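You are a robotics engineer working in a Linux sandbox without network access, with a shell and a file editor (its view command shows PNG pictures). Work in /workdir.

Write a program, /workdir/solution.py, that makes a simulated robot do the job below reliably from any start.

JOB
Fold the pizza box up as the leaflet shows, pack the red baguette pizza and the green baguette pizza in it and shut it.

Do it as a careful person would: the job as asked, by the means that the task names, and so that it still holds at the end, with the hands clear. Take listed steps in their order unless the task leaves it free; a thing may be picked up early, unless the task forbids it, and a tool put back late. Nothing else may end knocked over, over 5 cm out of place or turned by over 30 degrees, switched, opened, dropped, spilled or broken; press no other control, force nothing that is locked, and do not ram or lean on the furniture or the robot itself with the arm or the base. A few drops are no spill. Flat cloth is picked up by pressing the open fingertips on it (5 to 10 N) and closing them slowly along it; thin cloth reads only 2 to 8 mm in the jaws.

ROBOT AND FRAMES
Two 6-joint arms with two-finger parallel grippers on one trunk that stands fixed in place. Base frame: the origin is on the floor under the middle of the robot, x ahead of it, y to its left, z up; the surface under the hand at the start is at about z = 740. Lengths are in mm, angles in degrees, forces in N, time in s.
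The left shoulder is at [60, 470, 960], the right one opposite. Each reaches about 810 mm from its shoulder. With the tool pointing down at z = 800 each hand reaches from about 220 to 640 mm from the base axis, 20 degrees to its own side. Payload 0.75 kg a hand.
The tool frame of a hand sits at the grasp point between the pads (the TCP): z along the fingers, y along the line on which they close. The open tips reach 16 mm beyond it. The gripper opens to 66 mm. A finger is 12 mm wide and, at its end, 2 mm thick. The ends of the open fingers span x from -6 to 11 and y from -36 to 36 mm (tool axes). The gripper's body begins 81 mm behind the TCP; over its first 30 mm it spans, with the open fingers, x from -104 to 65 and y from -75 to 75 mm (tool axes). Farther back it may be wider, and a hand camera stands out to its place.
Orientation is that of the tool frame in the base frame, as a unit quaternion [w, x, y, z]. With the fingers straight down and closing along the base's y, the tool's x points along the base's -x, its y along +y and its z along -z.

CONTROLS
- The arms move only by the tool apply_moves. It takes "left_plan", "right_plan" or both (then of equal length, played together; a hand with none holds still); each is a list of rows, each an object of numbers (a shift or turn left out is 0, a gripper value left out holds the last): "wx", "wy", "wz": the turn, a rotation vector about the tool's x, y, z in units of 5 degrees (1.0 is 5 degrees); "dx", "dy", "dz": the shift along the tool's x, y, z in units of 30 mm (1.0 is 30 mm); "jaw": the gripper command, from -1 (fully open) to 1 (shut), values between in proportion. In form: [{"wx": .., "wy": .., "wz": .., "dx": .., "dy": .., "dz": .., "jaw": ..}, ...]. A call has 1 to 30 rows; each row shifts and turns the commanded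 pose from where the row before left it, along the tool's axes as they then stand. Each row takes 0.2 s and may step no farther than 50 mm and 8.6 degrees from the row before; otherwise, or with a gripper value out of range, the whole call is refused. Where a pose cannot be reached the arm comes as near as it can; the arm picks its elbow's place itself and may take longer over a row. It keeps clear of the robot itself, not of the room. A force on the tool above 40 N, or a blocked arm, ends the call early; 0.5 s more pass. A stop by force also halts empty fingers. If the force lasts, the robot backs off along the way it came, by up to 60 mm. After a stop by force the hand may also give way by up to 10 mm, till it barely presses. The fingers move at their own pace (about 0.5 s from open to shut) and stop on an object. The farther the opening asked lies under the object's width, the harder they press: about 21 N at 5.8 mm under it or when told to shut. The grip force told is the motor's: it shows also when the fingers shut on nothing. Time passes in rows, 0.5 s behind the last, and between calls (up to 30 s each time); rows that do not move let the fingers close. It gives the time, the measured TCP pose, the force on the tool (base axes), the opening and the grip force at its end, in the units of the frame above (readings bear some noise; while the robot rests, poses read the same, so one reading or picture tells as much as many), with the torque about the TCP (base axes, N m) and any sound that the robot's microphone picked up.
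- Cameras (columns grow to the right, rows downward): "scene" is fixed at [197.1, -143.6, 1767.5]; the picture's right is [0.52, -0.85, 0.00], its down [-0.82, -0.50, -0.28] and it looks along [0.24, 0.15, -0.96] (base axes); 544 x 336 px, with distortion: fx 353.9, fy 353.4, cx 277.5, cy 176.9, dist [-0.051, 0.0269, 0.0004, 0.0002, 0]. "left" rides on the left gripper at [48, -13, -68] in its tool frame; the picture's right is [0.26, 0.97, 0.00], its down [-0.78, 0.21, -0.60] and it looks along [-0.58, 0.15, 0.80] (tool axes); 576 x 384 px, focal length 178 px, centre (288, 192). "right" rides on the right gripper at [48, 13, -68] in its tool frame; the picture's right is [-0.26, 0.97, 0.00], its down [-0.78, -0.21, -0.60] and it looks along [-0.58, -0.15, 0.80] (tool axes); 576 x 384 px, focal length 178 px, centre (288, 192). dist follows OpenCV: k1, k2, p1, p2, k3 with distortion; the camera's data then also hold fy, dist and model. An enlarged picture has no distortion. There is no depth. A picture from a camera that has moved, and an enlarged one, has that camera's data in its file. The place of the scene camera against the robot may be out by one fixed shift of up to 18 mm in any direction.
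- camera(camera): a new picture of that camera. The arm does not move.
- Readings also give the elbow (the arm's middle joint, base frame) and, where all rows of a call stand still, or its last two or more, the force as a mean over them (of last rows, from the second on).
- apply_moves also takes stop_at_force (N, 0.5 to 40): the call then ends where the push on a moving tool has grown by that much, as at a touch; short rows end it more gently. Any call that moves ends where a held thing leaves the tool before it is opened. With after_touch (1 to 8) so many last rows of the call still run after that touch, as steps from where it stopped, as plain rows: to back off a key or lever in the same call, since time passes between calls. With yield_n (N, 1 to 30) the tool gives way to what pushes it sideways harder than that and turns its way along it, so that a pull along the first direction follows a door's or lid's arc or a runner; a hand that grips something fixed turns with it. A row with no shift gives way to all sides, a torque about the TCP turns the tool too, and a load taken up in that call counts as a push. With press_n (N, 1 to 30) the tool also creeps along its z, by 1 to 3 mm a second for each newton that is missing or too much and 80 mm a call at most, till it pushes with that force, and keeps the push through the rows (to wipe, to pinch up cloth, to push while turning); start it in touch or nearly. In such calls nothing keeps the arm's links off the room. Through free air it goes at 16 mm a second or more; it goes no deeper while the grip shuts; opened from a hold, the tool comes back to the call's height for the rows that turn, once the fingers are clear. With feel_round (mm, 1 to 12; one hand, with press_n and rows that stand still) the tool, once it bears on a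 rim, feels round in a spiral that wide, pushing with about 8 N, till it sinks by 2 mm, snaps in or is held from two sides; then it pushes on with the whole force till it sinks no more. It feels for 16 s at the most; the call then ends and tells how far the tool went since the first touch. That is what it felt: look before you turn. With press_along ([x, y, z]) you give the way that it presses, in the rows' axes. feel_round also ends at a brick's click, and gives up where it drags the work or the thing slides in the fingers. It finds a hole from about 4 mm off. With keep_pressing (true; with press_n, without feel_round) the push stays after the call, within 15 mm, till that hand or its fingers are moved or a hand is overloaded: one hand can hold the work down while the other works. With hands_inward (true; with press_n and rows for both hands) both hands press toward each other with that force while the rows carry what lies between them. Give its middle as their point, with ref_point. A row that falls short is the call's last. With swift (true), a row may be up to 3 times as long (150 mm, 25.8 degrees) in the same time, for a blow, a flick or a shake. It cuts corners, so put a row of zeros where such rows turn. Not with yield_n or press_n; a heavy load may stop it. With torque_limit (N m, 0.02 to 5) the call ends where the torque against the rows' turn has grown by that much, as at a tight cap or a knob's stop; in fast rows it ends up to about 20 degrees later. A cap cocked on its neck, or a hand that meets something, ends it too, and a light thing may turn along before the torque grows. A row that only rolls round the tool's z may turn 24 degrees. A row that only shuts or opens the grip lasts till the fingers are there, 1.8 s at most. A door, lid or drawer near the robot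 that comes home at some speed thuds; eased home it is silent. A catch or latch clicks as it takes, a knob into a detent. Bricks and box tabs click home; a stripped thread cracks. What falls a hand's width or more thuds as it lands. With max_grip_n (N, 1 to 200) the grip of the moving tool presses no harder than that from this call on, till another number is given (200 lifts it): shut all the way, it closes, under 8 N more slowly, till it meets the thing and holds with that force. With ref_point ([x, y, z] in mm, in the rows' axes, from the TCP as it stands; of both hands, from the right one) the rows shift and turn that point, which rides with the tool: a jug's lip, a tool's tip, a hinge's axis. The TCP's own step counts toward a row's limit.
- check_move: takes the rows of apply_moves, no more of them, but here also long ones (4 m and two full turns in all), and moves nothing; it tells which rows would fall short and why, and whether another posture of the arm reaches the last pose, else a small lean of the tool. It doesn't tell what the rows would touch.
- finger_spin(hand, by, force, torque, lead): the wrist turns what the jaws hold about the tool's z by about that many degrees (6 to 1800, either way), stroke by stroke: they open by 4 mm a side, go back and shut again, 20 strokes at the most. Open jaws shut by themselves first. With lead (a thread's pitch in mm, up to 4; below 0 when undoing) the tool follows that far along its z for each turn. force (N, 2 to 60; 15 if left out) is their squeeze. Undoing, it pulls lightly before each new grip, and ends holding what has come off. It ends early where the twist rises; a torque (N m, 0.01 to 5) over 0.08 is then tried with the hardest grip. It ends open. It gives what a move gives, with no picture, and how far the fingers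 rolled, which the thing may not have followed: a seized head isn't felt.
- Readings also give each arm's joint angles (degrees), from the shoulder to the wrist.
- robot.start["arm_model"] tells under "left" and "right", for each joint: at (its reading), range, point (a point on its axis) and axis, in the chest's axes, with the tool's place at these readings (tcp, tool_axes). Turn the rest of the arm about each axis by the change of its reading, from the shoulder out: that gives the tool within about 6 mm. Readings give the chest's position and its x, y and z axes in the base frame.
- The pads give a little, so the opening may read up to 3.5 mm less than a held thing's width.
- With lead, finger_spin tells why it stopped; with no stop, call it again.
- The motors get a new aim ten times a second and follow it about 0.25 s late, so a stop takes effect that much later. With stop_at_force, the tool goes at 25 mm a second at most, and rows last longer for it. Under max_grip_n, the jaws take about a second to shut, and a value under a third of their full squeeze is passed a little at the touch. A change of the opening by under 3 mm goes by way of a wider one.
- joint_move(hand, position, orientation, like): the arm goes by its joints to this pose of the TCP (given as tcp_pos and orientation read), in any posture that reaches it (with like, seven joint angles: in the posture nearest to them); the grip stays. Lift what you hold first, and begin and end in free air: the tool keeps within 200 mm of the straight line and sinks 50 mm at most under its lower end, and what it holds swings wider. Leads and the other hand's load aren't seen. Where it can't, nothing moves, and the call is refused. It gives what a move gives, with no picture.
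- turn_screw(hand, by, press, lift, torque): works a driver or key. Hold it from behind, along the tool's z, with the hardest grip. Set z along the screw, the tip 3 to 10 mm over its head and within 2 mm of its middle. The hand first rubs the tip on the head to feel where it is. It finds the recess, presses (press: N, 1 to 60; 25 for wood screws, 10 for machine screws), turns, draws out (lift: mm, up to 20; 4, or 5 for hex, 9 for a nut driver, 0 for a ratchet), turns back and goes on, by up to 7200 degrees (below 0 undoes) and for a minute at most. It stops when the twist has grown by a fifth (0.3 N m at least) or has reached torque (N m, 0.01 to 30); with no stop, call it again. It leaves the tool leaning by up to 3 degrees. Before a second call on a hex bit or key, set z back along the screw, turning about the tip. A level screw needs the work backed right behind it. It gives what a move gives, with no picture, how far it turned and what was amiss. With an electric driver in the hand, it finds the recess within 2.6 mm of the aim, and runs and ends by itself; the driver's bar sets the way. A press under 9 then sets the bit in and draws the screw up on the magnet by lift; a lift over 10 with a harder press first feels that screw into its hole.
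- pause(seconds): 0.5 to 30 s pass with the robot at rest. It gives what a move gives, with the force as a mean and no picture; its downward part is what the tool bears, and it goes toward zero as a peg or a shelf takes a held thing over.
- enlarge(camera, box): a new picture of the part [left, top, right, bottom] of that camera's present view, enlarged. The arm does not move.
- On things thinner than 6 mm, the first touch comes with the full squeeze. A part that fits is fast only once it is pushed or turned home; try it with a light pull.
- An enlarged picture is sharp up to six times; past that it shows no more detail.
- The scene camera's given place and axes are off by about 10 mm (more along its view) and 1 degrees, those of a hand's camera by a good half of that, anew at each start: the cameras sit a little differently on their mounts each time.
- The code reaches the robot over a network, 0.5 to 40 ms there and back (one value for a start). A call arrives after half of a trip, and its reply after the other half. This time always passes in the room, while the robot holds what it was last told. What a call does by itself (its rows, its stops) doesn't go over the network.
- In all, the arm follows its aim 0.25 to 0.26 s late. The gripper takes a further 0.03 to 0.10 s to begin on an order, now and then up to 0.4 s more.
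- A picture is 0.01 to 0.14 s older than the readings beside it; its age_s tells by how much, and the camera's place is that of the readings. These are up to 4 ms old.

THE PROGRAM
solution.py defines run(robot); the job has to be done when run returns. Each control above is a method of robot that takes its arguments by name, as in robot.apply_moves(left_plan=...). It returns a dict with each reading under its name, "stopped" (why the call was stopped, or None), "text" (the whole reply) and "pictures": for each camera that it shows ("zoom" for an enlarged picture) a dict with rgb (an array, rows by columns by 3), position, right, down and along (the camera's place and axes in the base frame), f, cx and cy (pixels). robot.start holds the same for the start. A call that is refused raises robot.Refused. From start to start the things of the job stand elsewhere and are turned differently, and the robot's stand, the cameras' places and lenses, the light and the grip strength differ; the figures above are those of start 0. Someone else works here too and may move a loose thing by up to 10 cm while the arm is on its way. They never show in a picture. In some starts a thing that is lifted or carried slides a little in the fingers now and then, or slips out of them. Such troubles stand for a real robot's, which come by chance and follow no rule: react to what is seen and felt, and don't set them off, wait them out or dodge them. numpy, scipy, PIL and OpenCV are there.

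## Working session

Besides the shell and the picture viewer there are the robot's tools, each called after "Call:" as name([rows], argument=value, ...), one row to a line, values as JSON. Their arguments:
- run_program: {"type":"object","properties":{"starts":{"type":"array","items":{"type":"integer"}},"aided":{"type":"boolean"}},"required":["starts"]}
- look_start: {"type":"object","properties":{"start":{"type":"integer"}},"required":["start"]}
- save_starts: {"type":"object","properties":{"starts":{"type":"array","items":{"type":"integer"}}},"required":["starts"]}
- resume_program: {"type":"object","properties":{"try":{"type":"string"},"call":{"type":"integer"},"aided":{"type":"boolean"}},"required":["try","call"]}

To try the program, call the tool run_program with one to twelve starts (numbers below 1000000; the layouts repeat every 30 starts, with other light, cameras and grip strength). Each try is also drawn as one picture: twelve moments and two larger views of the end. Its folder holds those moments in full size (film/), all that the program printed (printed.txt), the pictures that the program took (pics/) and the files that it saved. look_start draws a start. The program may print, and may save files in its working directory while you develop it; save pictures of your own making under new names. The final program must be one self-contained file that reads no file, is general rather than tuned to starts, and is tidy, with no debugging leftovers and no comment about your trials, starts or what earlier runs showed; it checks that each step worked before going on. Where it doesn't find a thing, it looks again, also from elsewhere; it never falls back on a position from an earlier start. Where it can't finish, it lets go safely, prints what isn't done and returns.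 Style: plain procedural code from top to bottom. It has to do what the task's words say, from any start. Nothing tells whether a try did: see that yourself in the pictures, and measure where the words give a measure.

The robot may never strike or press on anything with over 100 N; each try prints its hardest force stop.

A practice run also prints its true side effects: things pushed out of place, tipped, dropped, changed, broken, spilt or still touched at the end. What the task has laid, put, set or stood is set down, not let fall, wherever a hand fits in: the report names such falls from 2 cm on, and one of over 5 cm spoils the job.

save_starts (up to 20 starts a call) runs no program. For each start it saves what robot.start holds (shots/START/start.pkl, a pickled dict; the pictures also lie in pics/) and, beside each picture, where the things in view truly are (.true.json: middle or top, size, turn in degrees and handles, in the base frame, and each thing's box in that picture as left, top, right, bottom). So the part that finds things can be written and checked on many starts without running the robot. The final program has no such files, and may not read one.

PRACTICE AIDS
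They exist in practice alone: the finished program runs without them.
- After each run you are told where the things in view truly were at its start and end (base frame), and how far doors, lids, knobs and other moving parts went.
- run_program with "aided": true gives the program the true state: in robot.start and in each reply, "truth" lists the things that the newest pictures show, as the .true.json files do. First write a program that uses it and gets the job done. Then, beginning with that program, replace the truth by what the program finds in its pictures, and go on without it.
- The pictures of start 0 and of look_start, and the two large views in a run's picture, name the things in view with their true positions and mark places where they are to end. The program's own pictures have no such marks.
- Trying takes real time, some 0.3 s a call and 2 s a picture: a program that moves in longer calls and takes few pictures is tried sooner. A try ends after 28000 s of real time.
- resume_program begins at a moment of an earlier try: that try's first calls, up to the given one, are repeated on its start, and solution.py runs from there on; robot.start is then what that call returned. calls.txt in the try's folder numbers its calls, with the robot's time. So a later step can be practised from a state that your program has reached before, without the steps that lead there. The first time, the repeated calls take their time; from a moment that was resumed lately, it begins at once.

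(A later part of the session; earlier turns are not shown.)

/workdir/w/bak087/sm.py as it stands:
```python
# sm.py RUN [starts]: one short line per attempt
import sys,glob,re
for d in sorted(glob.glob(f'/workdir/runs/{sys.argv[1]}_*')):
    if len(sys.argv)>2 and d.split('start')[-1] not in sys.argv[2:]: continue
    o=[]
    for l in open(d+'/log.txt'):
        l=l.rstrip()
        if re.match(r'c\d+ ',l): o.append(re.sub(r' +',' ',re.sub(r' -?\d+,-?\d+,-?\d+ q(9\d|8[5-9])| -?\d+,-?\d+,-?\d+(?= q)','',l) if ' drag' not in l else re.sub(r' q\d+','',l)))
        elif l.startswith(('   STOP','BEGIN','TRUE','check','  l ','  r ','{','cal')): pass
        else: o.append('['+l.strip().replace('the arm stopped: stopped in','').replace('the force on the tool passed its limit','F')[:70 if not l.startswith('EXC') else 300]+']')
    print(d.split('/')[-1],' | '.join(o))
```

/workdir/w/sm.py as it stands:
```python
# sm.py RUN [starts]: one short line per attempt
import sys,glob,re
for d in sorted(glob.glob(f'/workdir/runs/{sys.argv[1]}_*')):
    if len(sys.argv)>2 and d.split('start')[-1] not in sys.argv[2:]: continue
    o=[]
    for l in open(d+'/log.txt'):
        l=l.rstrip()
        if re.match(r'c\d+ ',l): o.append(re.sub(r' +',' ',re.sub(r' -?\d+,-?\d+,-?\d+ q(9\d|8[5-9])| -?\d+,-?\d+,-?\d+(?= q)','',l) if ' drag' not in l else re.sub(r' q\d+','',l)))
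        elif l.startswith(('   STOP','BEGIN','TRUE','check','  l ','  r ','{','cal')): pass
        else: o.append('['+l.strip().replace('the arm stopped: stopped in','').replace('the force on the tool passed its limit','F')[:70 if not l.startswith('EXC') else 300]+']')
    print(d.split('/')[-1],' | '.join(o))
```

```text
truly, parts that move: pizza box inner wall turns from 90 (shut) to 0 (open) degrees: -0 at the start, -0.1 to -0 on the way, -0.1 at the end; pizza box left front ear turns from 90 (shut) to 0 (open) degrees: -0 at the start, -0 to 1 on the way, 0.4 at the end; pizza box wall top turns from 90 (shut) to 0 (open) degrees: -0 at the start, -0.1 to -0 on the way, 0 at the end; pizza box left side turns from 90 (shut) to 0 (open) degrees: 0 at the start, 0 to 96.6 on the way, 55.2 at the end; pizza box front wall turns from 90 (shut) to 0 (open) degrees: -0 at the start, -0 to 0.5 on the way, 0.2 at the end; pizza box left back ear turns from 90 (shut) to 0 (open) degrees: 0 at the start, 0 to 0.6 on the way, 0.4 at the end; pizza box back wall turns from 90 (shut) to 0 (open) degrees: -0 at the start, -0.4 to 0.2 on the way, 0 at the end; pizza box right front ear turns from 90 (shut) to 0 (open) degrees: -0 at the start, -0.1 to 0.2 on the way, -0.1 at the end
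EXC Trouble('the far side does not stand upright') [('fold_sides', 1981), ('stand_up', 1974)]
END 824s cpu 96 sim 541.8 calls 275

start 9: the program ran to its end; ended at 1900 s after 952 calls; force stops 0; side effects: none; picture: runs/088_start9/film.png
truly, at the start (base frame, mm): pizza box middle [494.0, 224.0, 741.0], turned 12.0 degrees; red baguette pizza middle [402.0, -88.0, 761.0], turned 88.0 degrees; pizza box inside top [494.0, 226.0, 743.0], turned 12.0 degrees; green baguette pizza middle [396.0, -155.0, 761.0], turned 83.0 degrees; serving board middle [399.0, -121.0, 746.0], turned 85.0 degrees; pizza box left front ear middle [404.0, 80.0, 741.0], turned to -0.0 degrees (shut 90.0, open 0.0); pizza box inner wall middle [532.0, 46.0, 741.0], turned to -0.0 degrees (shut 90.0, open 0.0); pizza box left back ear middle [353.0, 319.0, 741.0], turned to 0.0 degrees (shut 90.0, open 0.0); pizza box wall top middle [526.0, 74.0, 741.0], turned to -0.0 degrees (shut 90.0, open 0.0); pizza box back wall middle [468.0, 345.0, 741.0], turned to -0.0 degrees (shut 90.0, open 0.0); pizza box left side middle [378.0, 199.0, 741.0], turned to 0.0 degrees (shut 90.0, open 0.0); pizza box front wall middle [520.0, 104.0, 741.0], turned to -0.0 degrees (shut 90.0, open 0.0); red napkin middle [386.0, -352.0, 757.0], its own corners [[403.0, -422.0, 741.0], [484.0, -327.0, 764.0], [423.0, -229.0, 741.0], [307.0, -362.0, 741.0]], 34% lying open; pizza box left lid wing middle [337.0, 441.0, 741.0], turned to 0.0 degrees (shut 90.0, open 0.0); pizza box lid middle [443.0, 460.0, 741.0], turned to 0.0 degrees (shut 90.0, open 0.0); pizza box right back ear middle [584.0, 369.0, 741.0], turned to 0.0 degrees (shut 90.0, open 0.0)
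truly, at the end (base frame, mm): pizza box middle [397.0, 86.0, 741.0], turned 0.0 degrees; red baguette pizza middle [430.0, 106.0, 752.0], turned -1.0 degrees; pizza box inside top [397.0, 88.0, 743.0], turned 0.0 degrees; green baguette pizza middle [369.0, 87.0, 752.0], turned 0.0 degrees; pizza box lid flap middle [397.0, 347.0, 925.0], turned to 62.3 degrees (shut 90.0, open 0.0); red napkin middle [386.0, -352.0, 757.0], its own corners [[403.0, -422.0, 741.0], [484.0, -327.0, 764.0], [423.0, -229.0, 741.0], [307.0, -362.0, 741.0]], 34% lying open; pizza box left lid wing middle [310.0, 277.0, 856.0], turned to 89.0 degrees (shut 90.0, open 0.0); pizza box lid middle [397.0, 289.0, 839.0], turned to 7.4 degrees (shut 90.0, open 0.0); brown pot lid middle [441.0, 702.0, 747.0], turned 90.0 degrees; pizza box right lid wing middle [485.0, 277.0, 856.0], turned to 89.1 degrees (shut 90.0, open 0.0); blue pot lid middle [536.0, 702.0, 747.0], turned 90.0 degrees; serving board middle [399.0, -121.0, 746.0], turned 85.0 degrees; yellow dish cloth middle [614.0, -353.0, 754.0], its own corners [[714.0, -354.0, 751.0], [663.0, -315.0, 741.0], [511.0, -327.0, 741.0], [633.0, -467.0, 742.0]], 37% lying open; pizza box back wall middle [397.0, 204.0, 758.0], turned to 37.8 degrees (shut 90.0, open 0.0); pizza box left back ear middle [335.0, 177.0, 768.0], turned to 94.4 degrees (shut 90.0, open 0.0)
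truly, parts that move: pizza box left front ear turns from 90 (shut) to 0 (open) degrees: -0 at the start, -38.9 to 160.7 on the way, 89.6 at the end; pizza box inner wall turns from 90 (shut) to 0 (open) degrees: -0 at the start, -0.1 to 109 on the way, 95.8 at the end; pizza box left back ear turns from 90 (shut) to 0 (open) degrees: 0 at the start, -39.3 to 163.4 on the way, 94.4 at the end; pizza box wall top turns from 90 (shut) to 0 (open) degrees: -0 at the start, -0.3 to 97.7 on the way, 83.4 at the end; pizza box back wall turns from 90 (shut) to 0 (open) degrees: -0 at the start, -1.9 to 90.6 on the way, 37.8 at the end; pizza box left side turns from 90 (shut) to 0 (open) degrees: 0 at the start, 0 to 151 on the way, 89.6 at the end; pizza box front wall turns from 90 (shut) to 0 (open) degrees: -0 at the start, -0.5 to 91.7 on the way, 89.5 at the end; pizza box left lid wing turns from 90 (shut) to 0 (open) degrees: 0 at the start, 0 to 155.4 on the way, 89 at the end
EXC Trouble('the lid does not stay shut') [('shut_box', 2036), ('until', 603)]
END 2408s cpu 258 sim 1896.3 calls 952

start 11: the program ran to its end; ended at 1704 s after 843 calls; force stops 0; side effects: none; picture: runs/088_start11/film.png
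truly, at the start (base frame, mm): pizza box middle [393.0, 154.0, 741.0], turned -21.0 degrees; red baguette pizza middle [489.0, -135.0, 761.0], turned 78.0 degrees; pizza box inside top [393.0, 156.0, 743.0], turned -21.0 degrees; green baguette pizza middle [471.0, -201.0, 761.0], turned 73.0 degrees; serving board middle [480.0, -168.0, 746.0], turned 75.0 degrees; pizza box left side middle [282.0, 197.0, 741.0], turned to 0.0 degrees (shut 90.0, open 0.0); pizza box inner wall middle [326.0, -16.0, 741.0], turned to -0.0 degrees (shut 90.0, open 0.0); pizza box back wall middle [437.0, 269.0, 741.0], turned to -0.0 degrees (shut 90.0, open 0.0); pizza box left back ear middle [327.0, 311.0, 741.0], turned to 0.0 degrees (shut 90.0, open 0.0); pizza box right front ear middle [458.0, -3.0, 741.0], turned to -0.0 degrees (shut 90.0, open 0.0); pizza box wall top middle [337.0, 12.0, 741.0], turned to -0.0 degrees (shut 90.0, open 0.0); red napkin middle [336.0, -402.0, 757.0], its own corners [[353.0, -472.0, 741.0], [434.0, -377.0, 764.0], [373.0, -278.0, 741.0], [258.0, -412.0, 741.0]], 34% lying open; pizza box right side middle [503.0, 111.0, 741.0], turned to 0.0 degrees (shut 90.0, open 0.0); pizza box front wall middle [348.0, 39.0, 741.0], turned to -0.0 degrees (shut 90.0, open 0.0); pizza box left front ear middle [238.0, 83.0, 741.0], turned to -0.0 degrees (shut 90.0, open 0.0); pizza box right back ear middle [547.0, 226.0, 741.0], turned to 0.0 degrees (shut 90.0, open 0.0)
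truly, at the end (base frame, mm): pizza box middle [408.0, 98.0, 741.0], turned -9.0 degrees; red baguette pizza middle [374.0, 100.0, 752.0], turned 170.0 degrees; pizza box inside top [408.0, 100.0, 743.0], turned -9.0 degrees; green baguette pizza middle [442.0, 96.0, 752.0], turned -9.0 degrees; red napkin middle [336.0, -402.0, 757.0], its own corners [[353.0, -472.0, 741.0], [434.0, -377.0, 764.0], [373.0, -278.0, 741.0], [258.0, -412.0, 741.0]], 34% lying open; brown pot lid middle [391.0, 652.0, 747.0], turned 90.0 degrees; brown pot lid middle [391.0, 740.0, 747.0], turned 90.0 degrees; blue pot lid middle [486.0, 652.0, 747.0], turned 90.0 degrees; yellow dish cloth middle [565.0, -403.0, 754.0], its own corners [[664.0, -404.0, 751.0], [613.0, -365.0, 741.0], [461.0, -377.0, 741.0], [584.0, -516.0, 742.0]], 37% lying open; red pot lid middle [486.0, 740.0, 747.0], turned 90.0 degrees; serving board middle [480.0, -169.0, 746.0], turned 75.0 degrees; pizza box left back ear middle [361.0, 200.0, 768.0], turned to 90.2 degrees (shut 90.0, open 0.0); timer knob middle [576.0, 730.0, 749.0], turned -20.0 degrees; pizza box back wall middle [423.0, 194.0, 768.0], turned to 88.2 degrees (shut 90.0, open 0.0)
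truly, parts that move: pizza box left side turns from 90 (shut) to 0 (open) degrees: 0 at the start, 0 to 154.5 on the way, 89.6 at the end; pizza box inner wall turns from 90 (shut) to 0 (open) degrees: -0 at the start, -0.1 to 109.5 on the way, 97.9 at the end; pizza box back wall turns from 90 (shut) to 0 (open) degrees: -0 at the start, -1.5 to 90.6 on the way, 88.2 at the end; pizza box left back ear turns from 90 (shut) to 0 (open) degrees: 0 at the start, -51.7 to 167.6 on the way, 90.2 at the end; pizza box right front ear turns from 90 (shut) to 0 (open) degrees: -0 at the start, -46 to 145.3 on the way, 89.6 at the end; pizza box wall top turns from 90 (shut) to 0 (open) degrees: -0 at the start, -0 to 97.8 on the way, 81.3 at the end; pizza box right side turns from 90 (shut) to 0 (open) degrees: 0 at the start, 0 to 153.5 on the way, 89.6 at the end; pizza box front wall turns from 90 (shut) to 0 (open) degrees: -0 at the start, -0.4 to 90.6 on the way, 89.5 at the end
DONE
END 2171s cpu 206 sim 1704.4 calls 843

start 12: the program ran to its end; ended at 1844 s after 928 calls; force stops 1, the hardest at 40 N; side effects: none; picture: runs/088_start12/film.png
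truly, at the start (base frame, mm): pizza box middle [377.0, 116.0, 741.0], turned -8.0 degrees; red baguette pizza middle [392.0, -172.0, 761.0], turned 84.0 degrees; pizza box inside top [377.0, 118.0, 743.0], turned -8.0 degrees; green baguette pizza middle [381.0, -239.0, 761.0], turned 79.0 degrees; serving board middle [387.0, -205.0, 746.0], turned 81.0 degrees; pizza box inner wall middle [351.0, -65.0, 741.0], turned to -0.0 degrees (shut 90.0, open 0.0); red napkin middle [386.0, -452.0, 757.0], its own corners [[403.0, -522.0, 741.0], [484.0, -427.0, 764.0], [423.0, -329.0, 741.0], [307.0, -462.0, 741.0]], 34% lying open; pizza box wall top middle [355.0, -36.0, 741.0], turned to -0.0 degrees (shut 90.0, open 0.0); pizza box left side middle [260.0, 133.0, 741.0], turned to -0.0 degrees (shut 90.0, open 0.0); pizza box left front ear middle [243.0, 11.0, 741.0], turned to -0.0 degrees (shut 90.0, open 0.0); pizza box right front ear middle [477.0, -22.0, 741.0], turned to -0.0 degrees (shut 90.0, open 0.0); pizza box front wall middle [360.0, -6.0, 741.0], turned to -0.0 degrees (shut 90.0, open 0.0); pizza box left back ear middle [278.0, 254.0, 741.0], turned to 0.0 degrees (shut 90.0, open 0.0); pizza box back wall middle [395.0, 238.0, 741.0], turned to -0.0 degrees (shut 90.0, open 0.0); yellow dish cloth middle [614.0, -453.0, 754.0], its own corners [[714.0, -454.0, 751.0], [663.0, -415.0, 741.0], [511.0, -427.0, 741.0], [633.0, -567.0, 742.0]], 37% lying open; pizza box right side middle [494.0, 99.0, 741.0], turned to 0.0 degrees (shut 90.0, open 0.0)
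truly, at the end (base frame, mm): pizza box middle [404.0, 104.0, 741.0], turned -10.0 degrees; red baguette pizza middle [436.0, 104.0, 752.0], turned -10.0 degrees; pizza box inside top [404.0, 106.0, 743.0], turned -10.0 degrees; red napkin middle [386.0, -452.0, 757.0], its own corners [[403.0, -522.0, 741.0], [484.0, -427.0, 764.0], [423.0, -329.0, 741.0], [307.0, -462.0, 741.0]], 34% lying open; brown pot lid middle [441.0, 602.0, 747.0], turned 90.0 degrees; serving board middle [387.0, -205.0, 746.0], turned 81.0 degrees; brown pot lid middle [441.0, 690.0, 747.0], turned 90.0 degrees; blue pot lid middle [536.0, 602.0, 747.0], turned 90.0 degrees; pizza box back wall middle [420.0, 200.0, 768.0], turned to 87.7 degrees (shut 90.0, open 0.0); pizza box left lid wing middle [318.0, 123.0, 771.0], turned to 88.1 degrees (shut 90.0, open 0.0); red pot lid middle [536.0, 690.0, 747.0], turned 90.0 degrees; pizza box left side middle [314.0, 120.0, 768.0], turned to 89.9 degrees (shut 90.0, open 0.0); pizza box right back ear middle [481.0, 186.0, 768.0], turned to 89.5 degrees (shut 90.0, open 0.0); yellow dish cloth middle [614.0, -453.0, 754.0], its own corners [[714.0, -454.0, 751.0], [663.0, -415.0, 741.0], [511.0, -427.0, 741.0], [633.0, -567.0, 742.0]], 37% lying open; pizza box lid middle [405.0, 111.0, 792.0], turned to 93.9 degrees (shut 90.0, open 0.0)
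truly, parts that move: pizza box inner wall turns from 90 (shut) to 0 (open) degrees: -0 at the start, -0.1 to 109.4 on the way, 98.5 at the end; pizza box wall top turns from 90 (shut) to 0 (open) degrees: -0 at the start, -0.4 to 97.4 on the way, 80.7 at the end; pizza box left side turns from 90 (shut) to 0 (open) degrees: -0 at the start, -0 to 160 on the way, 89.9 at the end; pizza box left front ear turns from 90 (shut) to 0 (open) degrees: -0 at the start, -70.2 to 154.2 on the way, 89.6 at the end; pizza box right front ear turns from 90 (shut) to 0 (open) degrees: -0 at the start, -39.7 to 132.6 on the way, 89.6 at the end; pizza box front wall turns from 90 (shut) to 0 (open) degrees: -0 at the start, -0.2 to 90.5 on the way, 89.5 at the end; pizza box left back ear turns from 90 (shut) to 0 (open) degrees: 0 at the start, -70.5 to 159.6 on the way, 89.5 at the end; pizza box back wall turns from 90 (shut) to 0 (open) degrees: -0 at the start, -0.7 to 90.5 on the way, 87.7 at the end
DONE
END 2414s cpu 201 sim 1843.5 calls 928

start 14: the program ran to its end; ended at 1925 s after 1010 calls; force stops 0; side effects: none; picture: runs/088_start14/film.png
truly, at the start (base frame, mm): pizza box middle [380.0, 130.0, 741.0], turned 35.0 degrees; red baguette pizza middle [354.0, -154.0, 761.0], turned 99.0 degrees; pizza box inside top [379.0, 131.0, 743.0], turned 35.0 degrees; green baguette pizza middle [362.0, -221.0, 761.0], turned 94.0 degrees; serving board middle [358.0, -188.0, 746.0], turned 96.0 degrees; pizza box left side middle [283.0, 63.0, 741.0], turned to 0.0 degrees (shut 90.0, open 0.0); pizza box back wall middle [310.0, 231.0, 741.0], turned to -0.0 degrees (shut 90.0, open 0.0); pizza box left back ear middle [213.0, 164.0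, 741.0], turned to 0.0 degrees (shut 90.0, open 0.0); pizza box left front ear middle [353.0, -38.0, 741.0], turned to -0.0 degrees (shut 90.0, open 0.0); pizza box right side middle [477.0, 197.0, 741.0], turned to -0.0 degrees (shut 90.0, open 0.0); pizza box front wall middle [450.0, 29.0, 741.0], turned to -0.0 degrees (shut 90.0, open 0.0); pizza box right back ear middle [407.0, 298.0, 741.0], turned to 0.0 degrees (shut 90.0, open 0.0); pizza box inner wall middle [484.0, -20.0, 741.0], turned to -0.0 degrees (shut 90.0, open 0.0); pizza box wall top middle [468.0, 4.0, 741.0], turned to -0.0 degrees (shut 90.0, open 0.0); red napkin middle [336.0, -402.0, 757.0], its own corners [[353.0, -472.0, 741.0], [434.0, -377.0, 764.0], [373.0, -279.0, 741.0], [257.0, -412.0, 741.0]], 34% lying open; pizza box lid middle [243.0, 328.0, 741.0], turned to -0.0 degrees (shut 90.0, open 0.0)
truly, at the end (base frame, mm): pizza box middle [390.0, 120.0, 741.0], turned -11.0 degrees; red baguette pizza middle [423.0, 121.0, 752.0], turned -11.0 degrees; pizza box inside top [391.0, 122.0, 743.0], turned -11.0 degrees; green baguette pizza middle [360.0, 130.0, 752.0], turned 170.0 degrees; red napkin middle [336.0, -402.0, 757.0], its own corners [[353.0, -472.0, 741.0], [434.0, -377.0, 764.0], [373.0, -279.0, 741.0], [257.0, -412.0, 741.0]], 34% lying open; brown pot lid middle [391.0, 652.0, 747.0], turned 90.0 degrees; brown pot lid middle [391.0, 740.0, 747.0], turned 90.0 degrees; serving board middle [358.0, -188.0, 746.0], turned 96.0 degrees; blue pot lid middle [486.0, 652.0, 747.0], turned 90.0 degrees; yellow dish cloth middle [564.0, -403.0, 754.0], its own corners [[664.0, -404.0, 751.0], [613.0, -365.0, 741.0], [461.0, -377.0, 741.0], [583.0, -517.0, 742.0]],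 37% lying open; red pot lid middle [486.0, 740.0, 747.0], turned 90.0 degrees; pizza box left back ear middle [347.0, 223.0, 768.0], turned to 89.5 degrees (shut 90.0, open 0.0); pizza box back wall middle [409.0, 216.0, 768.0], turned to 87.7 degrees (shut 90.0, open 0.0); timer knob middle [576.0, 730.0, 749.0], turned -20.0 degrees
truly, parts that move: pizza box left side turns from 90 (shut) to 0 (open) degrees: 0 at the start, 0 to 156.9 on the way, 90 at the end; pizza box back wall turns from 90 (shut) to 0 (open) degrees: -0 at the start, -0.5 to 90.5 on the way, 87.7 at the end; pizza box left back ear turns from 90 (shut) to 0 (open) degrees: 0 at the start, -60.7 to 159 on the way, 89.5 at the end; pizza box left front ear turns from 90 (shut) to 0 (open) degrees: -0 at the start, -60.3 to 153.9 on the way, 89.6 at the end; pizza box right side turns from 90 (shut) to 0 (open) degrees: -0 at the start, -0 to 152.1 on the way, 89.5 at the end; pizza box front wall turns from 90 (shut) to 0 (open) degrees: -0 at the start, -0.6 to 90.5 on the way, 89.5 at the end; pizza box right back ear turns from 90 (shut) to 0 (open) degrees: 0 at the start, -41.3 to 160.6 on the way, 89.5 at the end; pizza box inner wall turns from 90 (shut) to 0 (open) degrees: -0 at the start, -0.1 to 109.9 on the way, 97.9 at the end
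DONE
END 2364s cpu 211 sim 1925.2 calls 1010

start 15: the program ran to its end; ended at 1813 s after 918 calls; force stops 1, the hardest at 43 N; side effects: none; picture: runs/088_start15/film.png
truly, at the start (base frame, mm): pizza box middle [362.0, 83.0, 741.0], turned 6.0 degrees; red baguette pizza middle [530.0, -154.0, 761.0], turned 122.0 degrees; pizza box inside top [361.0, 85.0, 743.0], turned 6.0 degrees; green baguette pizza middle [563.0, -214.0, 761.0], turned 117.0 degrees; pizza box inner wall middle [380.0, -99.0, 741.0], turned to -0.0 degrees (shut 90.0, open 0.0); pizza box wall top middle [377.0, -69.0, 741.0], turned to -0.0 degrees (shut 90.0, open 0.0); pizza box front wall middle [374.0, -40.0, 741.0], turned to -0.0 degrees (shut 90.0, open 0.0); serving board middle [547.0, -184.0, 746.0], turned 119.0 degrees; pizza box left front ear middle [256.0, -51.0, 741.0], turned to -0.0 degrees (shut 90.0, open 0.0); pizza box right front ear middle [491.0, -27.0, 741.0], turned to -0.0 degrees (shut 90.0, open 0.0); pizza box back wall middle [349.0, 206.0, 741.0], turned to -0.0 degrees (shut 90.0, open 0.0); pizza box left side middle [244.0, 71.0, 741.0], turned to 0.0 degrees (shut 90.0, open 0.0); pizza box left back ear middle [232.0, 193.0, 741.0], turned to 0.0 degrees (shut 90.0, open 0.0); pizza box right side middle [479.0, 95.0, 741.0], turned to 0.0 degrees (shut 90.0, open 0.0); pizza box right back ear middle [467.0, 217.0, 741.0], turned to 0.0 degrees (shut 90.0, open 0.0); pizza box lid middle [337.0, 323.0, 741.0], turned to 0.0 degrees (shut 90.0, open 0.0)
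truly, at the end (base frame, mm): pizza box middle [380.0, 85.0, 741.0], turned 0.0 degrees; red baguette pizza middle [354.0, 83.0, 752.0], turned 179.0 degrees; pizza box inside top [380.0, 87.0, 743.0], turned 0.0 degrees; green baguette pizza middle [411.0, 90.0, 752.0], turned 0.0 degrees; red napkin middle [336.0, -452.0, 757.0], its own corners [[353.0, -522.0, 741.0], [434.0, -427.0, 764.0], [373.0, -328.0, 741.0], [258.0, -462.0, 741.0]], 34% lying open; brown pot lid middle [391.0, 602.0, 747.0], turned 90.0 degrees; brown pot lid middle [391.0, 690.0, 747.0], turned 90.0 degrees; blue pot lid middle [486.0, 602.0, 747.0], turned 90.0 degrees; red pot lid middle [486.0, 690.0, 747.0], turned 90.0 degrees; yellow dish cloth middle [565.0, -453.0, 754.0], its own corners [[664.0, -454.0, 751.0], [613.0, -415.0, 741.0], [461.0, -427.0, 741.0], [584.0, -566.0, 742.0]], 37% lying open; timer knob middle [576.0, 680.0, 749.0], turned -20.0 degrees; pizza box left back ear middle [318.0, 179.0, 768.0], turned to 89.8 degrees (shut 90.0, open 0.0); yoghurt maker middle [379.0, 880.0, 761.0], turned -90.0 degrees; serving board middle [547.0, -184.0, 746.0], turned 119.0 degrees; pizza box back wall middle [380.0, 183.0, 768.0], turned to 88.0 degrees (shut 90.0, open 0.0)
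truly, parts that move: pizza box inner wall turns from 90 (shut) to 0 (open) degrees: -0 at the start, -0.1 to 109.5 on the way, 94 at the end; pizza box wall top turns from 90 (shut) to 0 (open) degrees: -0 at the start, -0.1 to 97.4 on the way, 85.2 at the end; pizza box front wall turns from 90 (shut) to 0 (open) degrees: -0 at the start, -0.4 to 90.7 on the way, 89.5 at the end; pizza box left front ear turns from 90 (shut) to 0 (open) degrees: -0 at the start, -36.9 to 152.1 on the way, 89.6 at the end; pizza box right front ear turns from 90 (shut) to 0 (open) degrees: -0 at the start, -36.2 to 130.9 on the way, 89.6 at the end; pizza box back wall turns from 90 (shut) to 0 (open) degrees: -0 at the start, -0.6 to 90.5 on the way, 88 at the end; pizza box left side turns from 90 (shut) to 0 (open) degrees: 0 at the start, 0 to 150.5 on the way, 89.6 at the end; pizza box left back ear turns from 90 (shut) to 0 (open) degrees: 0 at the start, -37.3 to 154.7 on the way, 89.8 at the end
DONE
END 2283s cpu 206 sim 1812.8 calls 918

start 16: the program ran to its end; ended at 1728 s after 882 calls; force stops 0; side effects: none; picture: runs/088_start16/film.png
truly, at the start (base frame, mm): pizza box middle [396.0, 220.0, 741.0], turned 18.0 degrees; red baguette pizza middle [526.0, -116.0, 761.0], turned 10.0 degrees; pizza box inside top [395.0, 221.0, 743.0], turned 18.0 degrees; green baguette pizza middle [458.0, -125.0, 761.0], turned 5.0 degrees; pizza box left side middle [283.0, 184.0, 741.0], turned to 0.0 degrees (shut 90.0, open 0.0); pizza box left front ear middle [321.0, 67.0, 741.0], turned to -0.0 degrees (shut 90.0, open 0.0); pizza box front wall middle [433.0, 103.0, 741.0], turned to -0.0 degrees (shut 90.0, open 0.0); pizza box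 wall top middle [443.0, 74.0, 741.0], turned to -0.0 degrees (shut 90.0, open 0.0); pizza box inner wall middle [452.0, 46.0, 741.0], turned to -0.0 degrees (shut 90.0, open 0.0); pizza box left back ear middle [246.0, 300.0, 741.0], turned to 0.0 degrees (shut 90.0, open 0.0); pizza box back wall middle [358.0, 337.0, 741.0], turned to -0.0 degrees (shut 90.0, open 0.0); pizza box right side middle [508.0, 256.0, 741.0], turned to 0.0 degrees (shut 90.0, open 0.0); pizza box right front ear middle [545.0, 139.0, 741.0], turned to -0.0 degrees (shut 90.0, open 0.0); serving board middle [492.0, -121.0, 746.0], turned 7.0 degrees; pizza box right back ear middle [470.0, 373.0, 741.0], turned to 0.0 degrees (shut 90.0, open 0.0); red napkin middle [336.0, -352.0, 757.0], its own corners [[353.0, -422.0, 741.0], [434.0, -327.0, 764.0], [373.0, -228.0, 741.0], [258.0, -362.0, 741.0]], 34% lying open
truly, at the end (base frame, mm): pizza box middle [386.0, 100.0, 741.0], turned -1.0 degrees; red baguette pizza middle [418.0, 104.0, 752.0], turned 0.0 degrees; pizza box inside top [386.0, 102.0, 743.0], turned -1.0 degrees; green baguette pizza middle [357.0, 98.0, 752.0], turned 0.0 degrees; pizza box lid flap middle [388.0, 362.0, 924.0], turned to 62.3 degrees (shut 90.0, open 0.0); red napkin middle [336.0, -352.0, 757.0], its own corners [[353.0, -422.0, 741.0], [434.0, -327.0, 764.0], [373.0, -228.0, 741.0], [258.0, -362.0, 741.0]], 34% lying open; pizza box left lid wing middle [300.0, 292.0, 856.0], turned to 87.9 degrees (shut 90.0, open 0.0); pizza box lid middle [388.0, 304.0, 839.0], turned to 7.1 degrees (shut 90.0, open 0.0); brown pot lid middle [391.0, 702.0, 747.0], turned 90.0 degrees; pizza box right lid wing middle [476.0, 291.0, 856.0], turned to 86.9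 degrees (shut 90.0, open 0.0); blue pot lid middle [486.0, 702.0, 747.0], turned 90.0 degrees; brown pot lid middle [391.0, 790.0, 747.0], turned 90.0 degrees; yellow dish cloth middle [565.0, -353.0, 754.0], its own corners [[664.0, -354.0, 751.0], [613.0, -315.0, 741.0], [461.0, -327.0, 741.0], [584.0, -466.0, 742.0]], 37% lying open; red pot lid middle [486.0, 790.0, 747.0], turned 90.0 degrees; pizza box back wall middle [387.0, 218.0, 758.0], turned to 37.8 degrees (shut 90.0, open 0.0); pizza box left back ear middle [325.0, 193.0, 768.0], turned to 91.3 degrees (shut 90.0, open 0.0)
truly, parts that move: pizza box left side turns from 90 (shut) to 0 (open) degrees: 0 at the start, 0 to 154.7 on the way, 90.1 at the end; pizza box left front ear turns from 90 (shut) to 0 (open) degrees: -0 at the start, -51 to 156.4 on the way, 89.6 at the end; pizza box front wall turns from 90 (shut) to 0 (open) degrees: -0 at the start, -0.4 to 91 on the way, 89.5 at the end; pizza box wall top turns from 90 (shut) to 0 (open) degrees: -0 at the start, -0.2 to 97.3 on the way, 90.1 at the end; pizza box inner wall turns from 90 (shut) to 0 (open) degrees: -0 at the start, -0.1 to 109.6 on the way, 89.1 at the end; pizza box left back ear turns from 90 (shut) to 0 (open) degrees: 0 at the start, -51.3 to 158.5 on the way, 91.3 at the end; pizza box back wall turns from 90 (shut) to 0 (open) degrees: -0 at the start, -1.5 to 90.5 on the way, 37.8 at the end; pizza box right side turns from 90 (shut) to 0 (open) degrees: 0 at the start, 0 to 143.5 on the way, 89.2 at the end
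EXC Trouble('the lid does not stay shut') [('shut_box', 2036), ('until', 603)]
END 2351s cpu 278 sim 1723.4 calls 882

start 17: the program ran to its end; ended at 1712 s after 868 calls; force stops 0; side effects: none; picture: runs/088_start17/film.png
truly, at the start (base frame, mm): pizza box middle [348.0, 57.0, 741.0], turned -12.0 degrees; red baguette pizza middle [404.0, -217.0, 761.0], turned 92.0 degrees; pizza box inside top [349.0, 58.0, 743.0], turned -12.0 degrees; green baguette pizza middle [403.0, -285.0, 761.0], turned 87.0 degrees; serving board middle [404.0, -251.0, 746.0], turned 89.0 degrees; pizza box left side middle [233.0, 81.0, 741.0], turned to 0.0 degrees (shut 90.0, open 0.0); pizza box inner wall middle [310.0, -122.0, 741.0], turned to -0.0 degrees (shut 90.0, open 0.0); pizza box right front ear middle [438.0, -88.0, 741.0], turned to -0.0 degrees (shut 90.0, open 0.0); pizza box front wall middle [323.0, -64.0, 741.0], turned to -0.0 degrees (shut 90.0, open 0.0); pizza box left front ear middle [208.0, -39.0, 741.0], turned to -0.0 degrees (shut 90.0, open 0.0); pizza box wall top middle [317.0, -93.0, 741.0], turned to -0.0 degrees (shut 90.0, open 0.0); pizza box left back ear middle [259.0, 201.0, 741.0], turned to 0.0 degrees (shut 90.0, open 0.0); pizza box back wall middle [374.0, 177.0, 741.0], turned to -0.0 degrees (shut 90.0, open 0.0); pizza box right side middle [464.0, 32.0, 741.0], turned to 0.0 degrees (shut 90.0, open 0.0); red napkin middle [336.0, -502.0, 757.0], its own corners [[353.0, -572.0, 741.0], [434.0, -477.0, 764.0], [373.0, -379.0, 741.0], [257.0, -512.0, 741.0]], 34% lying open; pizza box right back ear middle [489.0, 152.0, 741.0], turned to 0.0 degrees (shut 90.0, open 0.0)
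truly, at the end (base frame, mm): pizza box middle [403.0, 80.0, 741.0], turned -2.0 degrees; red baguette pizza middle [435.0, 82.0, 752.0], turned -2.0 degrees; green baguette pizza middle [375.0, 84.0, 752.0], turned -3.0 degrees; red napkin middle [336.0, -502.0, 757.0], its own corners [[353.0, -572.0, 741.0], [434.0, -477.0, 764.0], [373.0, -379.0, 741.0], [257.0, -512.0, 741.0]], 34% lying open; brown pot lid middle [391.0, 552.0, 747.0], turned 90.0 degrees; brown pot lid middle [391.0, 640.0, 747.0], turned 90.0 degrees; serving board middle [404.0, -251.0, 746.0], turned 89.0 degrees; blue pot lid middle [486.0, 552.0, 747.0], turned 90.0 degrees; red pot lid middle [486.0, 640.0, 747.0], turned 90.0 degrees; yoghurt maker middle [379.0, 830.0, 761.0], turned -90.0 degrees; yellow dish cloth middle [564.0, -503.0, 754.0], its own corners [[664.0, -504.0, 751.0], [613.0, -465.0, 741.0], [461.0, -477.0, 741.0], [583.0, -617.0, 742.0]], 37% lying open; timer knob middle [576.0, 630.0, 749.0], turned -20.0 degrees
truly, parts that move: pizza box left side turns from 90 (shut) to 0 (open) degrees: 0 at the start, 0 to 153.5 on the way, 89.6 at the end; pizza box inner wall turns from 90 (shut) to 0 (open) degrees: -0 at the start, -0.1 to 110.1 on the way, 88.6 at the end; pizza box right front ear turns from 90 (shut) to 0 (open) degrees: -0 at the start, -41.1 to 130.9 on the way, 89.6 at the end; pizza box front wall turns from 90 (shut) to 0 (open) degrees: -0 at the start, -0.2 to 90.5 on the way, 89.5 at the end; pizza box left front ear turns from 90 (shut) to 0 (open) degrees: -0 at the start, -47.8 to 150.3 on the way, 89.6 at the end; pizza box wall top turns from 90 (shut) to 0 (open) degrees: -0 at the start, -0.5 to 98.1 on the way, 90.6 at the end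; pizza box left back ear turns from 90 (shut) to 0 (open) degrees: 0 at the start, -48.2 to 157.1 on the way, 89.5 at the end; pizza box back wall turns from 90 (shut) to 0 (open) degrees: -0 at the start, -1.8 to 90.5 on the way, 87.8 at the end
DONE
END 2100s cpu 190 sim 1711.8 calls 868

start 19: the program ran to its end; ended at 1800 s after 918 calls; force stops 1, the hardest at 40 N; side effects: none; picture: runs/088_start19/film.png
truly, at the start (base frame, mm): pizza box middle [433.0, 90.0, 741.0], turned 4.0 degrees; red baguette pizza middle [528.0, -293.0, 761.0], turned -67.0 degrees; pizza box inside top [433.0, 91.0, 743.0], turned 4.0 degrees; green baguette pizza middle [504.0, -229.0, 761.0], turned -72.0 degrees; pizza box left side middle [315.0, 81.0, 741.0], turned to 0.0 degrees (shut 90.0, open 0.0); pizza box left front ear middle [324.0, -41.0, 741.0], turned to -0.0 degrees (shut 90.0, open 0.0); pizza box left back ear middle [306.0, 203.0, 741.0], turned to 0.0 degrees (shut 90.0, open 0.0); pizza box front wall middle [442.0, -33.0, 741.0], turned to -0.0 degrees (shut 90.0, open 0.0); pizza box back wall middle [424.0, 213.0, 741.0], turned to -0.0 degrees (shut 90.0, open 0.0); pizza box wall top middle [444.0, -63.0, 741.0], turned to -0.0 degrees (shut 90.0, open 0.0); pizza box inner wall middle [446.0, -92.0, 741.0], turned to -0.0 degrees (shut 90.0, open 0.0); pizza box right side middle [551.0, 98.0, 741.0], turned to 0.0 degrees (shut 90.0, open 0.0); pizza box right front ear middle [560.0, -24.0, 741.0], turned to -0.0 degrees (shut 90.0, open 0.0); pizza box right back ear middle [542.0, 220.0, 741.0], turned to 0.0 degrees (shut 90.0, open 0.0); pizza box left lid wing middle [307.0, 326.0, 741.0], turned to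 0.0 degrees (shut 90.0, open 0.0); pizza box lid middle [415.0, 330.0, 741.0], turned to 0.0 degrees (shut 90.0, open 0.0)
truly, at the end (base frame, mm): pizza box middle [384.0, 79.0, 741.0], turned -1.0 degrees; red baguette pizza middle [355.0, 84.0, 752.0], turned 0.0 degrees; pizza box inside top [384.0, 81.0, 743.0], turned -1.0 degrees; green baguette pizza middle [416.0, 83.0, 752.0], turned 0.0 degrees; red napkin middle [336.0, -502.0, 757.0], its own corners [[353.0, -572.0, 741.0], [434.0, -477.0, 764.0], [373.0, -379.0, 741.0], [257.0, -512.0, 741.0]], 34% lying open; brown pot lid middle [391.0, 552.0, 747.0], turned 90.0 degrees; brown pot lid middle [391.0, 640.0, 747.0], turned 90.0 degrees; blue pot lid middle [486.0, 552.0, 747.0], turned 90.0 degrees; red pot lid middle [486.0, 640.0, 747.0], turned 90.0 degrees; serving board middle [516.0, -261.0, 746.0], turned -70.0 degrees; yellow dish cloth middle [564.0, -503.0, 754.0], its own corners [[664.0, -504.0, 751.0], [613.0, -465.0, 741.0], [461.0, -477.0, 741.0], [583.0, -617.0, 742.0]], 37% lying open; timer knob middle [576.0, 630.0, 749.0], turned -20.0 degrees; pizza box back wall middle [386.0, 177.0, 768.0], turned to 88.1 degrees (shut 90.0, open 0.0); pizza box wall top middle [382.0, -14.0, 795.0], turned to 86.5 degrees (shut 90.0, open 0.0)
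truly, parts that move: pizza box left side turns from 90 (shut) to 0 (open) degrees: 0 at the start, 0 to 153.4 on the way, 90 at the end; pizza box left front ear turns from 90 (shut) to 0 (open) degrees: -0 at the start, -48.4 to 151.2 on the way, 89.6 at the end; pizza box left back ear turns from 90 (shut) to 0 (open) degrees: 0 at the start, -48.8 to 152.7 on the way, 89.6 at the end; pizza box front wall turns from 90 (shut) to 0 (open) degrees: -0 at the start, -0.2 to 90.7 on the way, 89.5 at the end; pizza box back wall turns from 90 (shut) to 0 (open) degrees: -0 at the start, -1.4 to 90.5 on the way, 88.1 at the end; pizza box wall top turns from 90 (shut) to 0 (open) degrees: -0 at the start, -0.3 to 97.3 on the way, 86.5 at the end; pizza box inner wall turns from 90 (shut) to 0 (open) degrees: -0 at the start, -0.1 to 109.8 on the way, 92.7 at the end; pizza box right side turns from 90 (shut) to 0 (open) degrees: 0 at the start, 0 to 154 on the way, 89.6 at the end
DONE
END 2247s cpu 167 sim 1799.5 calls 918

start 20: the program ran to its end; ended at 1753 s after 949 calls; force stops 0; side effects: none; picture: runs/088_start20/film.png
truly, at the start (base frame, mm): pizza box middle [514.0, 245.0, 741.0], turned -17.0 degrees; red baguette pizza middle [394.0, -65.0, 761.0], turned 96.0 degrees; pizza box inside top [515.0, 246.0, 743.0], turned -17.0 degrees; green baguette pizza middle [398.0, -133.0, 761.0], turned 91.0 degrees; pizza box left side middle [401.0, 279.0, 741.0], turned to 0.0 degrees (shut 90.0, open 0.0); pizza box left back ear middle [436.0, 396.0, 741.0], turned to 0.0 degrees (shut 90.0, open 0.0); pizza box left front ear middle [366.0, 161.0, 741.0], turned to -0.0 degrees (shut 90.0, open 0.0); pizza box back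 wall middle [549.0, 363.0, 741.0], turned to -0.0 degrees (shut 90.0, open 0.0); pizza box front wall middle [479.0, 127.0, 741.0], turned to -0.0 degrees (shut 90.0, open 0.0); pizza box wall top middle [470.0, 98.0, 741.0], turned to -0.0 degrees (shut 90.0, open 0.0); pizza box inner wall middle [462.0, 70.0, 741.0], turned to -0.0 degrees (shut 90.0, open 0.0); pizza box right side middle [627.0, 211.0, 741.0], turned to 0.0 degrees (shut 90.0, open 0.0); serving board middle [396.0, -99.0, 746.0], turned 93.0 degrees; pizza box left lid wing middle [481.0, 510.0, 741.0], turned to 0.0 degrees (shut 90.0, open 0.0); pizza box right back ear middle [662.0, 328.0, 741.0], turned to 0.0 degrees (shut 90.0, open 0.0); pizza box lid middle [583.0, 476.0, 741.0], turned to 0.0 degrees (shut 90.0, open 0.0)
truly, at the end (base frame, mm): pizza box middle [439.0, 80.0, 742.0], turned -6.0 degrees; red baguette pizza middle [398.0, -69.0, 761.0], turned 97.0 degrees; pizza box inside top [439.0, 81.0, 743.0], turned -6.0 degrees; green baguette pizza middle [398.0, -134.0, 761.0], turned 92.0 degrees; red napkin middle [386.0, -352.0, 757.0], its own corners [[403.0, -422.0, 741.0], [484.0, -327.0, 764.0], [423.0, -228.0, 741.0], [308.0, -362.0, 741.0]], 34% lying open; pizza box left lid wing middle [356.0, 334.0, 742.0], turned to 0.2 degrees (shut 90.0, open 0.0); brown pot lid middle [441.0, 702.0, 747.0], turned 90.0 degrees; pizza box lid flap middle [474.0, 433.0, 742.0], turned to 0.6 degrees (shut 90.0, open 0.0); pizza box lid middle [463.0, 320.0, 741.0], turned to 0.1 degrees (shut 90.0, open 0.0); brown pot lid middle [441.0, 790.0, 747.0], turned 90.0 degrees; blue pot lid middle [536.0, 702.0, 747.0], turned 90.0 degrees; serving board middle [396.0, -100.0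, 746.0], turned 94.0 degrees; yellow dish cloth middle [615.0, -353.0, 754.0], its own corners [[714.0, -354.0, 751.0], [663.0, -315.0, 741.0], [511.0, -327.0, 741.0], [634.0, -466.0, 742.0]], 37% lying open; pizza box right lid wing middle [550.0, 315.0, 762.0], turned to 89.1 degrees (shut 90.0, open 0.0); red pot lid middle [536.0, 790.0, 747.0], turned 90.0 degrees; pizza box left back ear middle [386.0, 177.0, 768.0], turned to 92.7 degrees (shut 90.0, open 0.0)
truly, parts that move: pizza box left side turns from 90 (shut) to 0 (open) degrees: 0 at the start, 0 to 154.4 on the way, 89.8 at the end; pizza box left back ear turns from 90 (shut) to 0 (open) degrees: 0 at the start, -52.4 to 159.8 on the way, 92.7 at the end; pizza box left front ear turns from 90 (shut) to 0 (open) degrees: -0 at the start, -52.1 to 147 on the way, 89.6 at the end; pizza box back wall turns from 90 (shut) to 0 (open) degrees: -0 at the start, -2 to 1.2 on the way, -0.1 at the end; pizza box front wall turns from 90 (shut) to 0 (open) degrees: -0 at the start, -0.2 to 90.9 on the way, 89.5 at the end; pizza box wall top turns from 90 (shut) to 0 (open) degrees: -0 at the start, -0.3 to 97.1 on the way, 90.3 at the end; pizza box inner wall turns from 90 (shut) to 0 (open) degrees: -0 at the start, -0 to 105.9 on the way, 88.9 at the end; pizza box right side turns from 90 (shut) to 0 (open) degrees: 0 at the start, 0 to 143.6 on the way, 89.2 at the end
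EXC Trouble('the near wing does not stay folded') [('fold_lid', 2007), ('stand_up', 1971), ('crease', 1958), ('until', 603)]
END 2297s cpu 208 sim 1752.2 calls 949
```

```bash
cd /workdir
python3 w/sm.py 088 4 7 9 16 20 | sed -E 's/\[(PIZZAS|z )[^|]*\| //g'
```

```text
088_start16 c49 lift fs l12 fs=9 | c65 lift fs l12 fs=33 | c82 bend fs l12 fs=61 | c99 lift ns l12 ns=10 | c118 lift ns l12 ns=32 | [the near side slipped from the fingers] | c136 bend ns l12 ns=28 | c154 lift ns l12 ns=48 | c172 bend ns l12 ns=63 | c189 overfold fs l12 fs=84 ffe=-4 fbe=-4 | c212 overfold ns l12 ns=85 nfe=-23 nbe=-22 | c235 drag l12 356,172,-10 | c246 ear fbe l10 fs=73 fbe=93 | c269 ear nbe l10 ns=78 nbe=94 | c292 ear ffe r11 ffe=79 | c315 drag l12 368,187,0 fs=85 | c326 ear nfe r9 nfe=93 | c349 lift I l12 I=5 | c369 front r11 F=50 | c399 drag l12 403,114,0 | c410 bend fs l12 | c420 bend ns l12 q81 ns=91 | [TEXT heard: click, click] | c431 wall r4 F=90 T=4 I=103 fs=90 ffe=90 | c482 lift fw l11 q72 T=90 I=90 fw=7 | c501 lift fw l10 q71 fw=35 | c520 bend fw l12 q72 fw=63 | c539 overfold fw l10 q72 fw=88 | c565 lift nw l12 q72 nw=11 | c586 lift nw l12 q72 nw=34 | c605 bend nw l12 q74 nw=58 | c625 overfold nw l9 q72 nw=88 | [the flap slipped from the fingers] | c649 lift flap l12 q72 | c668 lift flap l12 q70 flap=9 | c688 lift flap l12 q71 flap=34 | c707 bend flap l12 q69 flap=63 | c726 lid l11 q65 B=19 | c755 lid l10 q62 B=37 lid=10 nw=79 !nw:88/79 | c782 drag l12 389,100,0 !nw:88/79 | c795 pack red r1 q64 !nw:88/79 | c821 pack green r4 q64 !nw:88/79 | [the box has been moved] | c846 lid l6 q63 !nw:88/79 | [the box has been moved] | c858 lid l6 q65 !nw:88/79 | [the box has been moved] | c870 lid l6 q63 !nw:88/79 | [EXC Trouble('the lid does not stay shut') [('shut_box', 2036), ('until', 603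)]] | [[386, 100, 741] -1.0 ns=90? fs=89? nfe=90? ffe=90? nbe=91 fbe=91? F=90] | [END 2351s cpu 278 sim 1723.4 calls 882]
088_start20 [the near side slipped from the fingers] | c49 lift ns l12 | c67 lift ns l12 ns=12 | c85 lift ns l10 ns=29 | c102 bend ns l12 ns=63 | c120 drag l12 397,207,0 | c134 lift fs l12 fs=15 | c152 lift fs l11 fs=35 | c171 bend fs l12 fs=63 | c197 overfold fs l11 fs=84 ffe=-4 fbe=-5 | c222 overfold ns l12 ns=85 nfe=-23 nbe=-24 | c249 ear fbe l6 fs=72 fbe=95 | c274 ear nbe l6 ns=78 nbe=95 | c300 drag l12 388,202,-10 fs=85 | c311 ear ffe r5 fs=81 ffe=77 | c334 drag l12 386,207,0 | c345 ear nfe r8 nfe=86 | c368 lift I l12 I=10 | c387 drag l12 419,204,-10 | c398 front r-0 F=49 | c422 drag l12 401,116,0 | c433 bend fs l12 fs=85 | c443 bend ns l12 ns=90 | [TEXT heard: click, click] | c454 wall r5 F=90 T=12 I=100 nfe=90 fs=90 ffe=90 | [the far wing slipped from the fingers] | c502 lift fw l11 T=90 I=90 | [the far wing slipped from the fingers] | c518 lift fw l11 | [the far wing slipped from the fingers] | c534 lift fw l10 | [the far wing slipped from the fingers] | c551 lift fw l11 | [the far wing slipped from the fingers] | c568 lift fw l10 fw=7 !fw:2/7 | [the far wing slipped from the fingers] | c585 lift fw l10 !fw:2/9 | [the far wing slipped from the fingers] | c600 lift fw l9 fw=11 !fw:2/11 | [the far wing slipped from the fingers] | c615 lift fw l9 !fw:3/11 | [the far wing slipped from the fingers] | c630 lift fw l10 !fw:6/12 | c646 lift fw l9 fw=32 | c663 bend fw l12 fw=60 | c682 overfold fw l10 fw=86 | c706 overfold fw l10 fw=89 | c731 drag l12 418,100,0 | [the near wing slipped from the fingers] | c742 lift nw l12 | [the near wing slipped from the fingers] | c759 lift nw l12 | [the near wing slipped from the fingers] | c776 lift nw l12 | [the near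 wing slipped from the fingers] | c794 lift nw l12 | [the near wing slipped from the fingers] | c812 lift nw l12 | [the near wing slipped from the fingers] | c828 lift nw l12 | [the near wing slipped from the fingers] | c844 lift nw l11 | [the near wing slipped from the fingers] | c862 lift nw l11 | [the near wing slipped from the fingers] | c879 lift nw l11 | [the near wing slipped from the fingers] | c896 lift nw l11 | [the near wing slipped from the fingers] | c913 lift nw l12 | [the near wing slipped from the fingers] | c930 lift nw l12 | [EXC Trouble('the near wing does not stay folded') [('fold_lid', 2007), ('stand_up', 1971), ('crease', 1958), ('until', 603)]] | [[439, 80, 742] -6.0 ns=90? fs=89? nfe=90? ffe=90? nbe=93 fbe=94? F=90?] | [END 2297s cpu 208 sim 1752.2 calls 949]
088_start4 [the far side slipped from the fingers] | c49 lift fs l12 q79 | [the far side slipped from the fingers] | c66 lift fs l12 q80 | [the far side slipped from the fingers] | c82 lift fs l11 q78 | [the far side slipped from the fingers] | c98 lift fs l12 q78 | [the far side slipped from the fingers] | c115 lift fs l12 q78 | [the far side slipped from the fingers] | c131 lift fs l12 q74 | [the far side slipped from the fingers] | c148 lift fs l11 q72 | [the far side slipped from the fingers] | c166 lift fs l11 q69 | [the far side slipped from the fingers] | c184 lift fs l10 q66 | [the far side slipped from the fingers] | c203 lift fs l11 q66 | c222 lift fs l12 q70 fs=10 | c240 lift fs l12 q64 fs=32 | [EXC Trouble('the far side does not stay folded') [('fold_sides', 1979), ('crease', 1958), ('until', 603)]] | [[279, 127, 741] 20.0 fs=31?] | [END 819s cpu 117 sim 552.4 calls 261]
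088_start7 c49 lift fs l11 fs=9 | c65 lift fs l8 fs=23 | c81 lift fs l8 fs=33 | c97 bend fs l12 fs=57 | [the near side slipped from the fingers] | c118 lift ns l12 | [the near side slipped from the fingers] | c136 lift ns l12 | [the near side slipped from the fingers] | c154 lift ns l12 | [the near side slipped from the fingers] | c172 lift ns l12 | c189 lift ns l12 ns=9 | c208 lift ns l12 ns=31 | [the fingers did not shut on the near side] | c228 bend ns l12 | c242 lift ns l10 ns=55 | [no hand can get at the far side] | c266 overfold fs | [no hand can get at the far side] | c268 overfold fs | [no hand can get at the far side] | c270 overfold fs | [no hand can get at the far side] | c272 overfold fs | [EXC Trouble('the far side does not stand upright') [('fold_sides', 1981), ('stand_up', 1974)]] | [[512, 189, 741] -2.0 ns=55 fs=56?] | [END 824s cpu 96 sim 541.8 calls 275]
088_start9 c50 lift fs l8 fs=9 | c67 lift fs l7 fs=31 | c84 bend fs l11 fs=63 | c99 drag l11 414,175,-10 | c113 lift ns l11 ns=10 | c132 lift ns l12 ns=32 | c150 bend ns l12 ns=63 | c168 overfold fs l9 fs=86 ffe=-18 fbe=-18 | c193 overfold ns l12 ns=84 nfe=-16 nbe=-17 | c216 ear fbe l9 fs=76 fbe=95 | c239 ear nbe l9 ns=74 nbe=97 | c262 ear ffe r7 nfe=-1 fs=83 ffe=78 | c285 ear nfe r9 nfe=95 | c308 lift I l8 I=6 | c327 drag l12 449,176,12 | c338 front r4 F=50 | c362 drag l12 403,101,1 ffe=86 | c373 bend fs l12 fs=89 | c383 bend ns l12 q84 ns=89 | [TEXT left hand out of reach, approached as far as the arm can: row 12 ] | [the arm stopped: it fell short] | [TEXT right hand out of reach, approached as far as the arm can: row 1 ] | [the arm stopped: it fell short] | c394 wall r5 T=51 I=70 nfe=86 | c454 bend fs l12 | c464 bend ns l12 | c475 drag l12 391,103,-8 | [the hands cannot both get at the front wall] |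 c486 wall q83 | c487 bend fs l12 q84 | c497 bend ns l12 q84 | c508 drag l12 384,99,-10 | [TEXT heard: click, click] | c519 wall r-4 F=90 T=4 I=101 | c562 lift fw l12 q76 T=90 I=90 fw=6 | c581 lift fw l7 q77 fw=37 | [the fingers did not shut on the far wing] | c598 bend fw l12 q78 | c614 lift fw l10 q79 ns=77 fw=62 | c635 overfold fw l10 q78 fw=90 | c660 drag l12 419,98,1 ns=88 | c671 lift nw l12 q79 nw=10 | c689 lift nw l12 q79 nw=33 | c706 bend nw l12 q79 nw=59 | c722 overfold nw l8 q76 nw=88 | c746 lift flap l12 q75 flap=9 | c765 lift flap l12 q74 flap=34 | c782 bend flap l12 q74 flap=63 | c796 lid l11 q74 B=18 | c825 lid l8 q72 B=39 lid=8 | c850 drag l12 404,87,0 | c863 pack red l1 q69 | c890 pack green r6 q67 | [the box has been moved] | c916 lid l6 q68 | [the box has been moved] | c928 lid l6 q68 | [the box has been moved] | c938 lid l6 q68 | [EXC Trouble('the lid does not stay shut') [('shut_box', 2036), ('until', 603)]] | [[397, 86, 741] 0.0 ns=90? fs=89? nfe=90? ffe=90? nbe=94 fbe=88? F=90? ] | [END 2408s cpu 258 sim 1896.3 calls 952]
```

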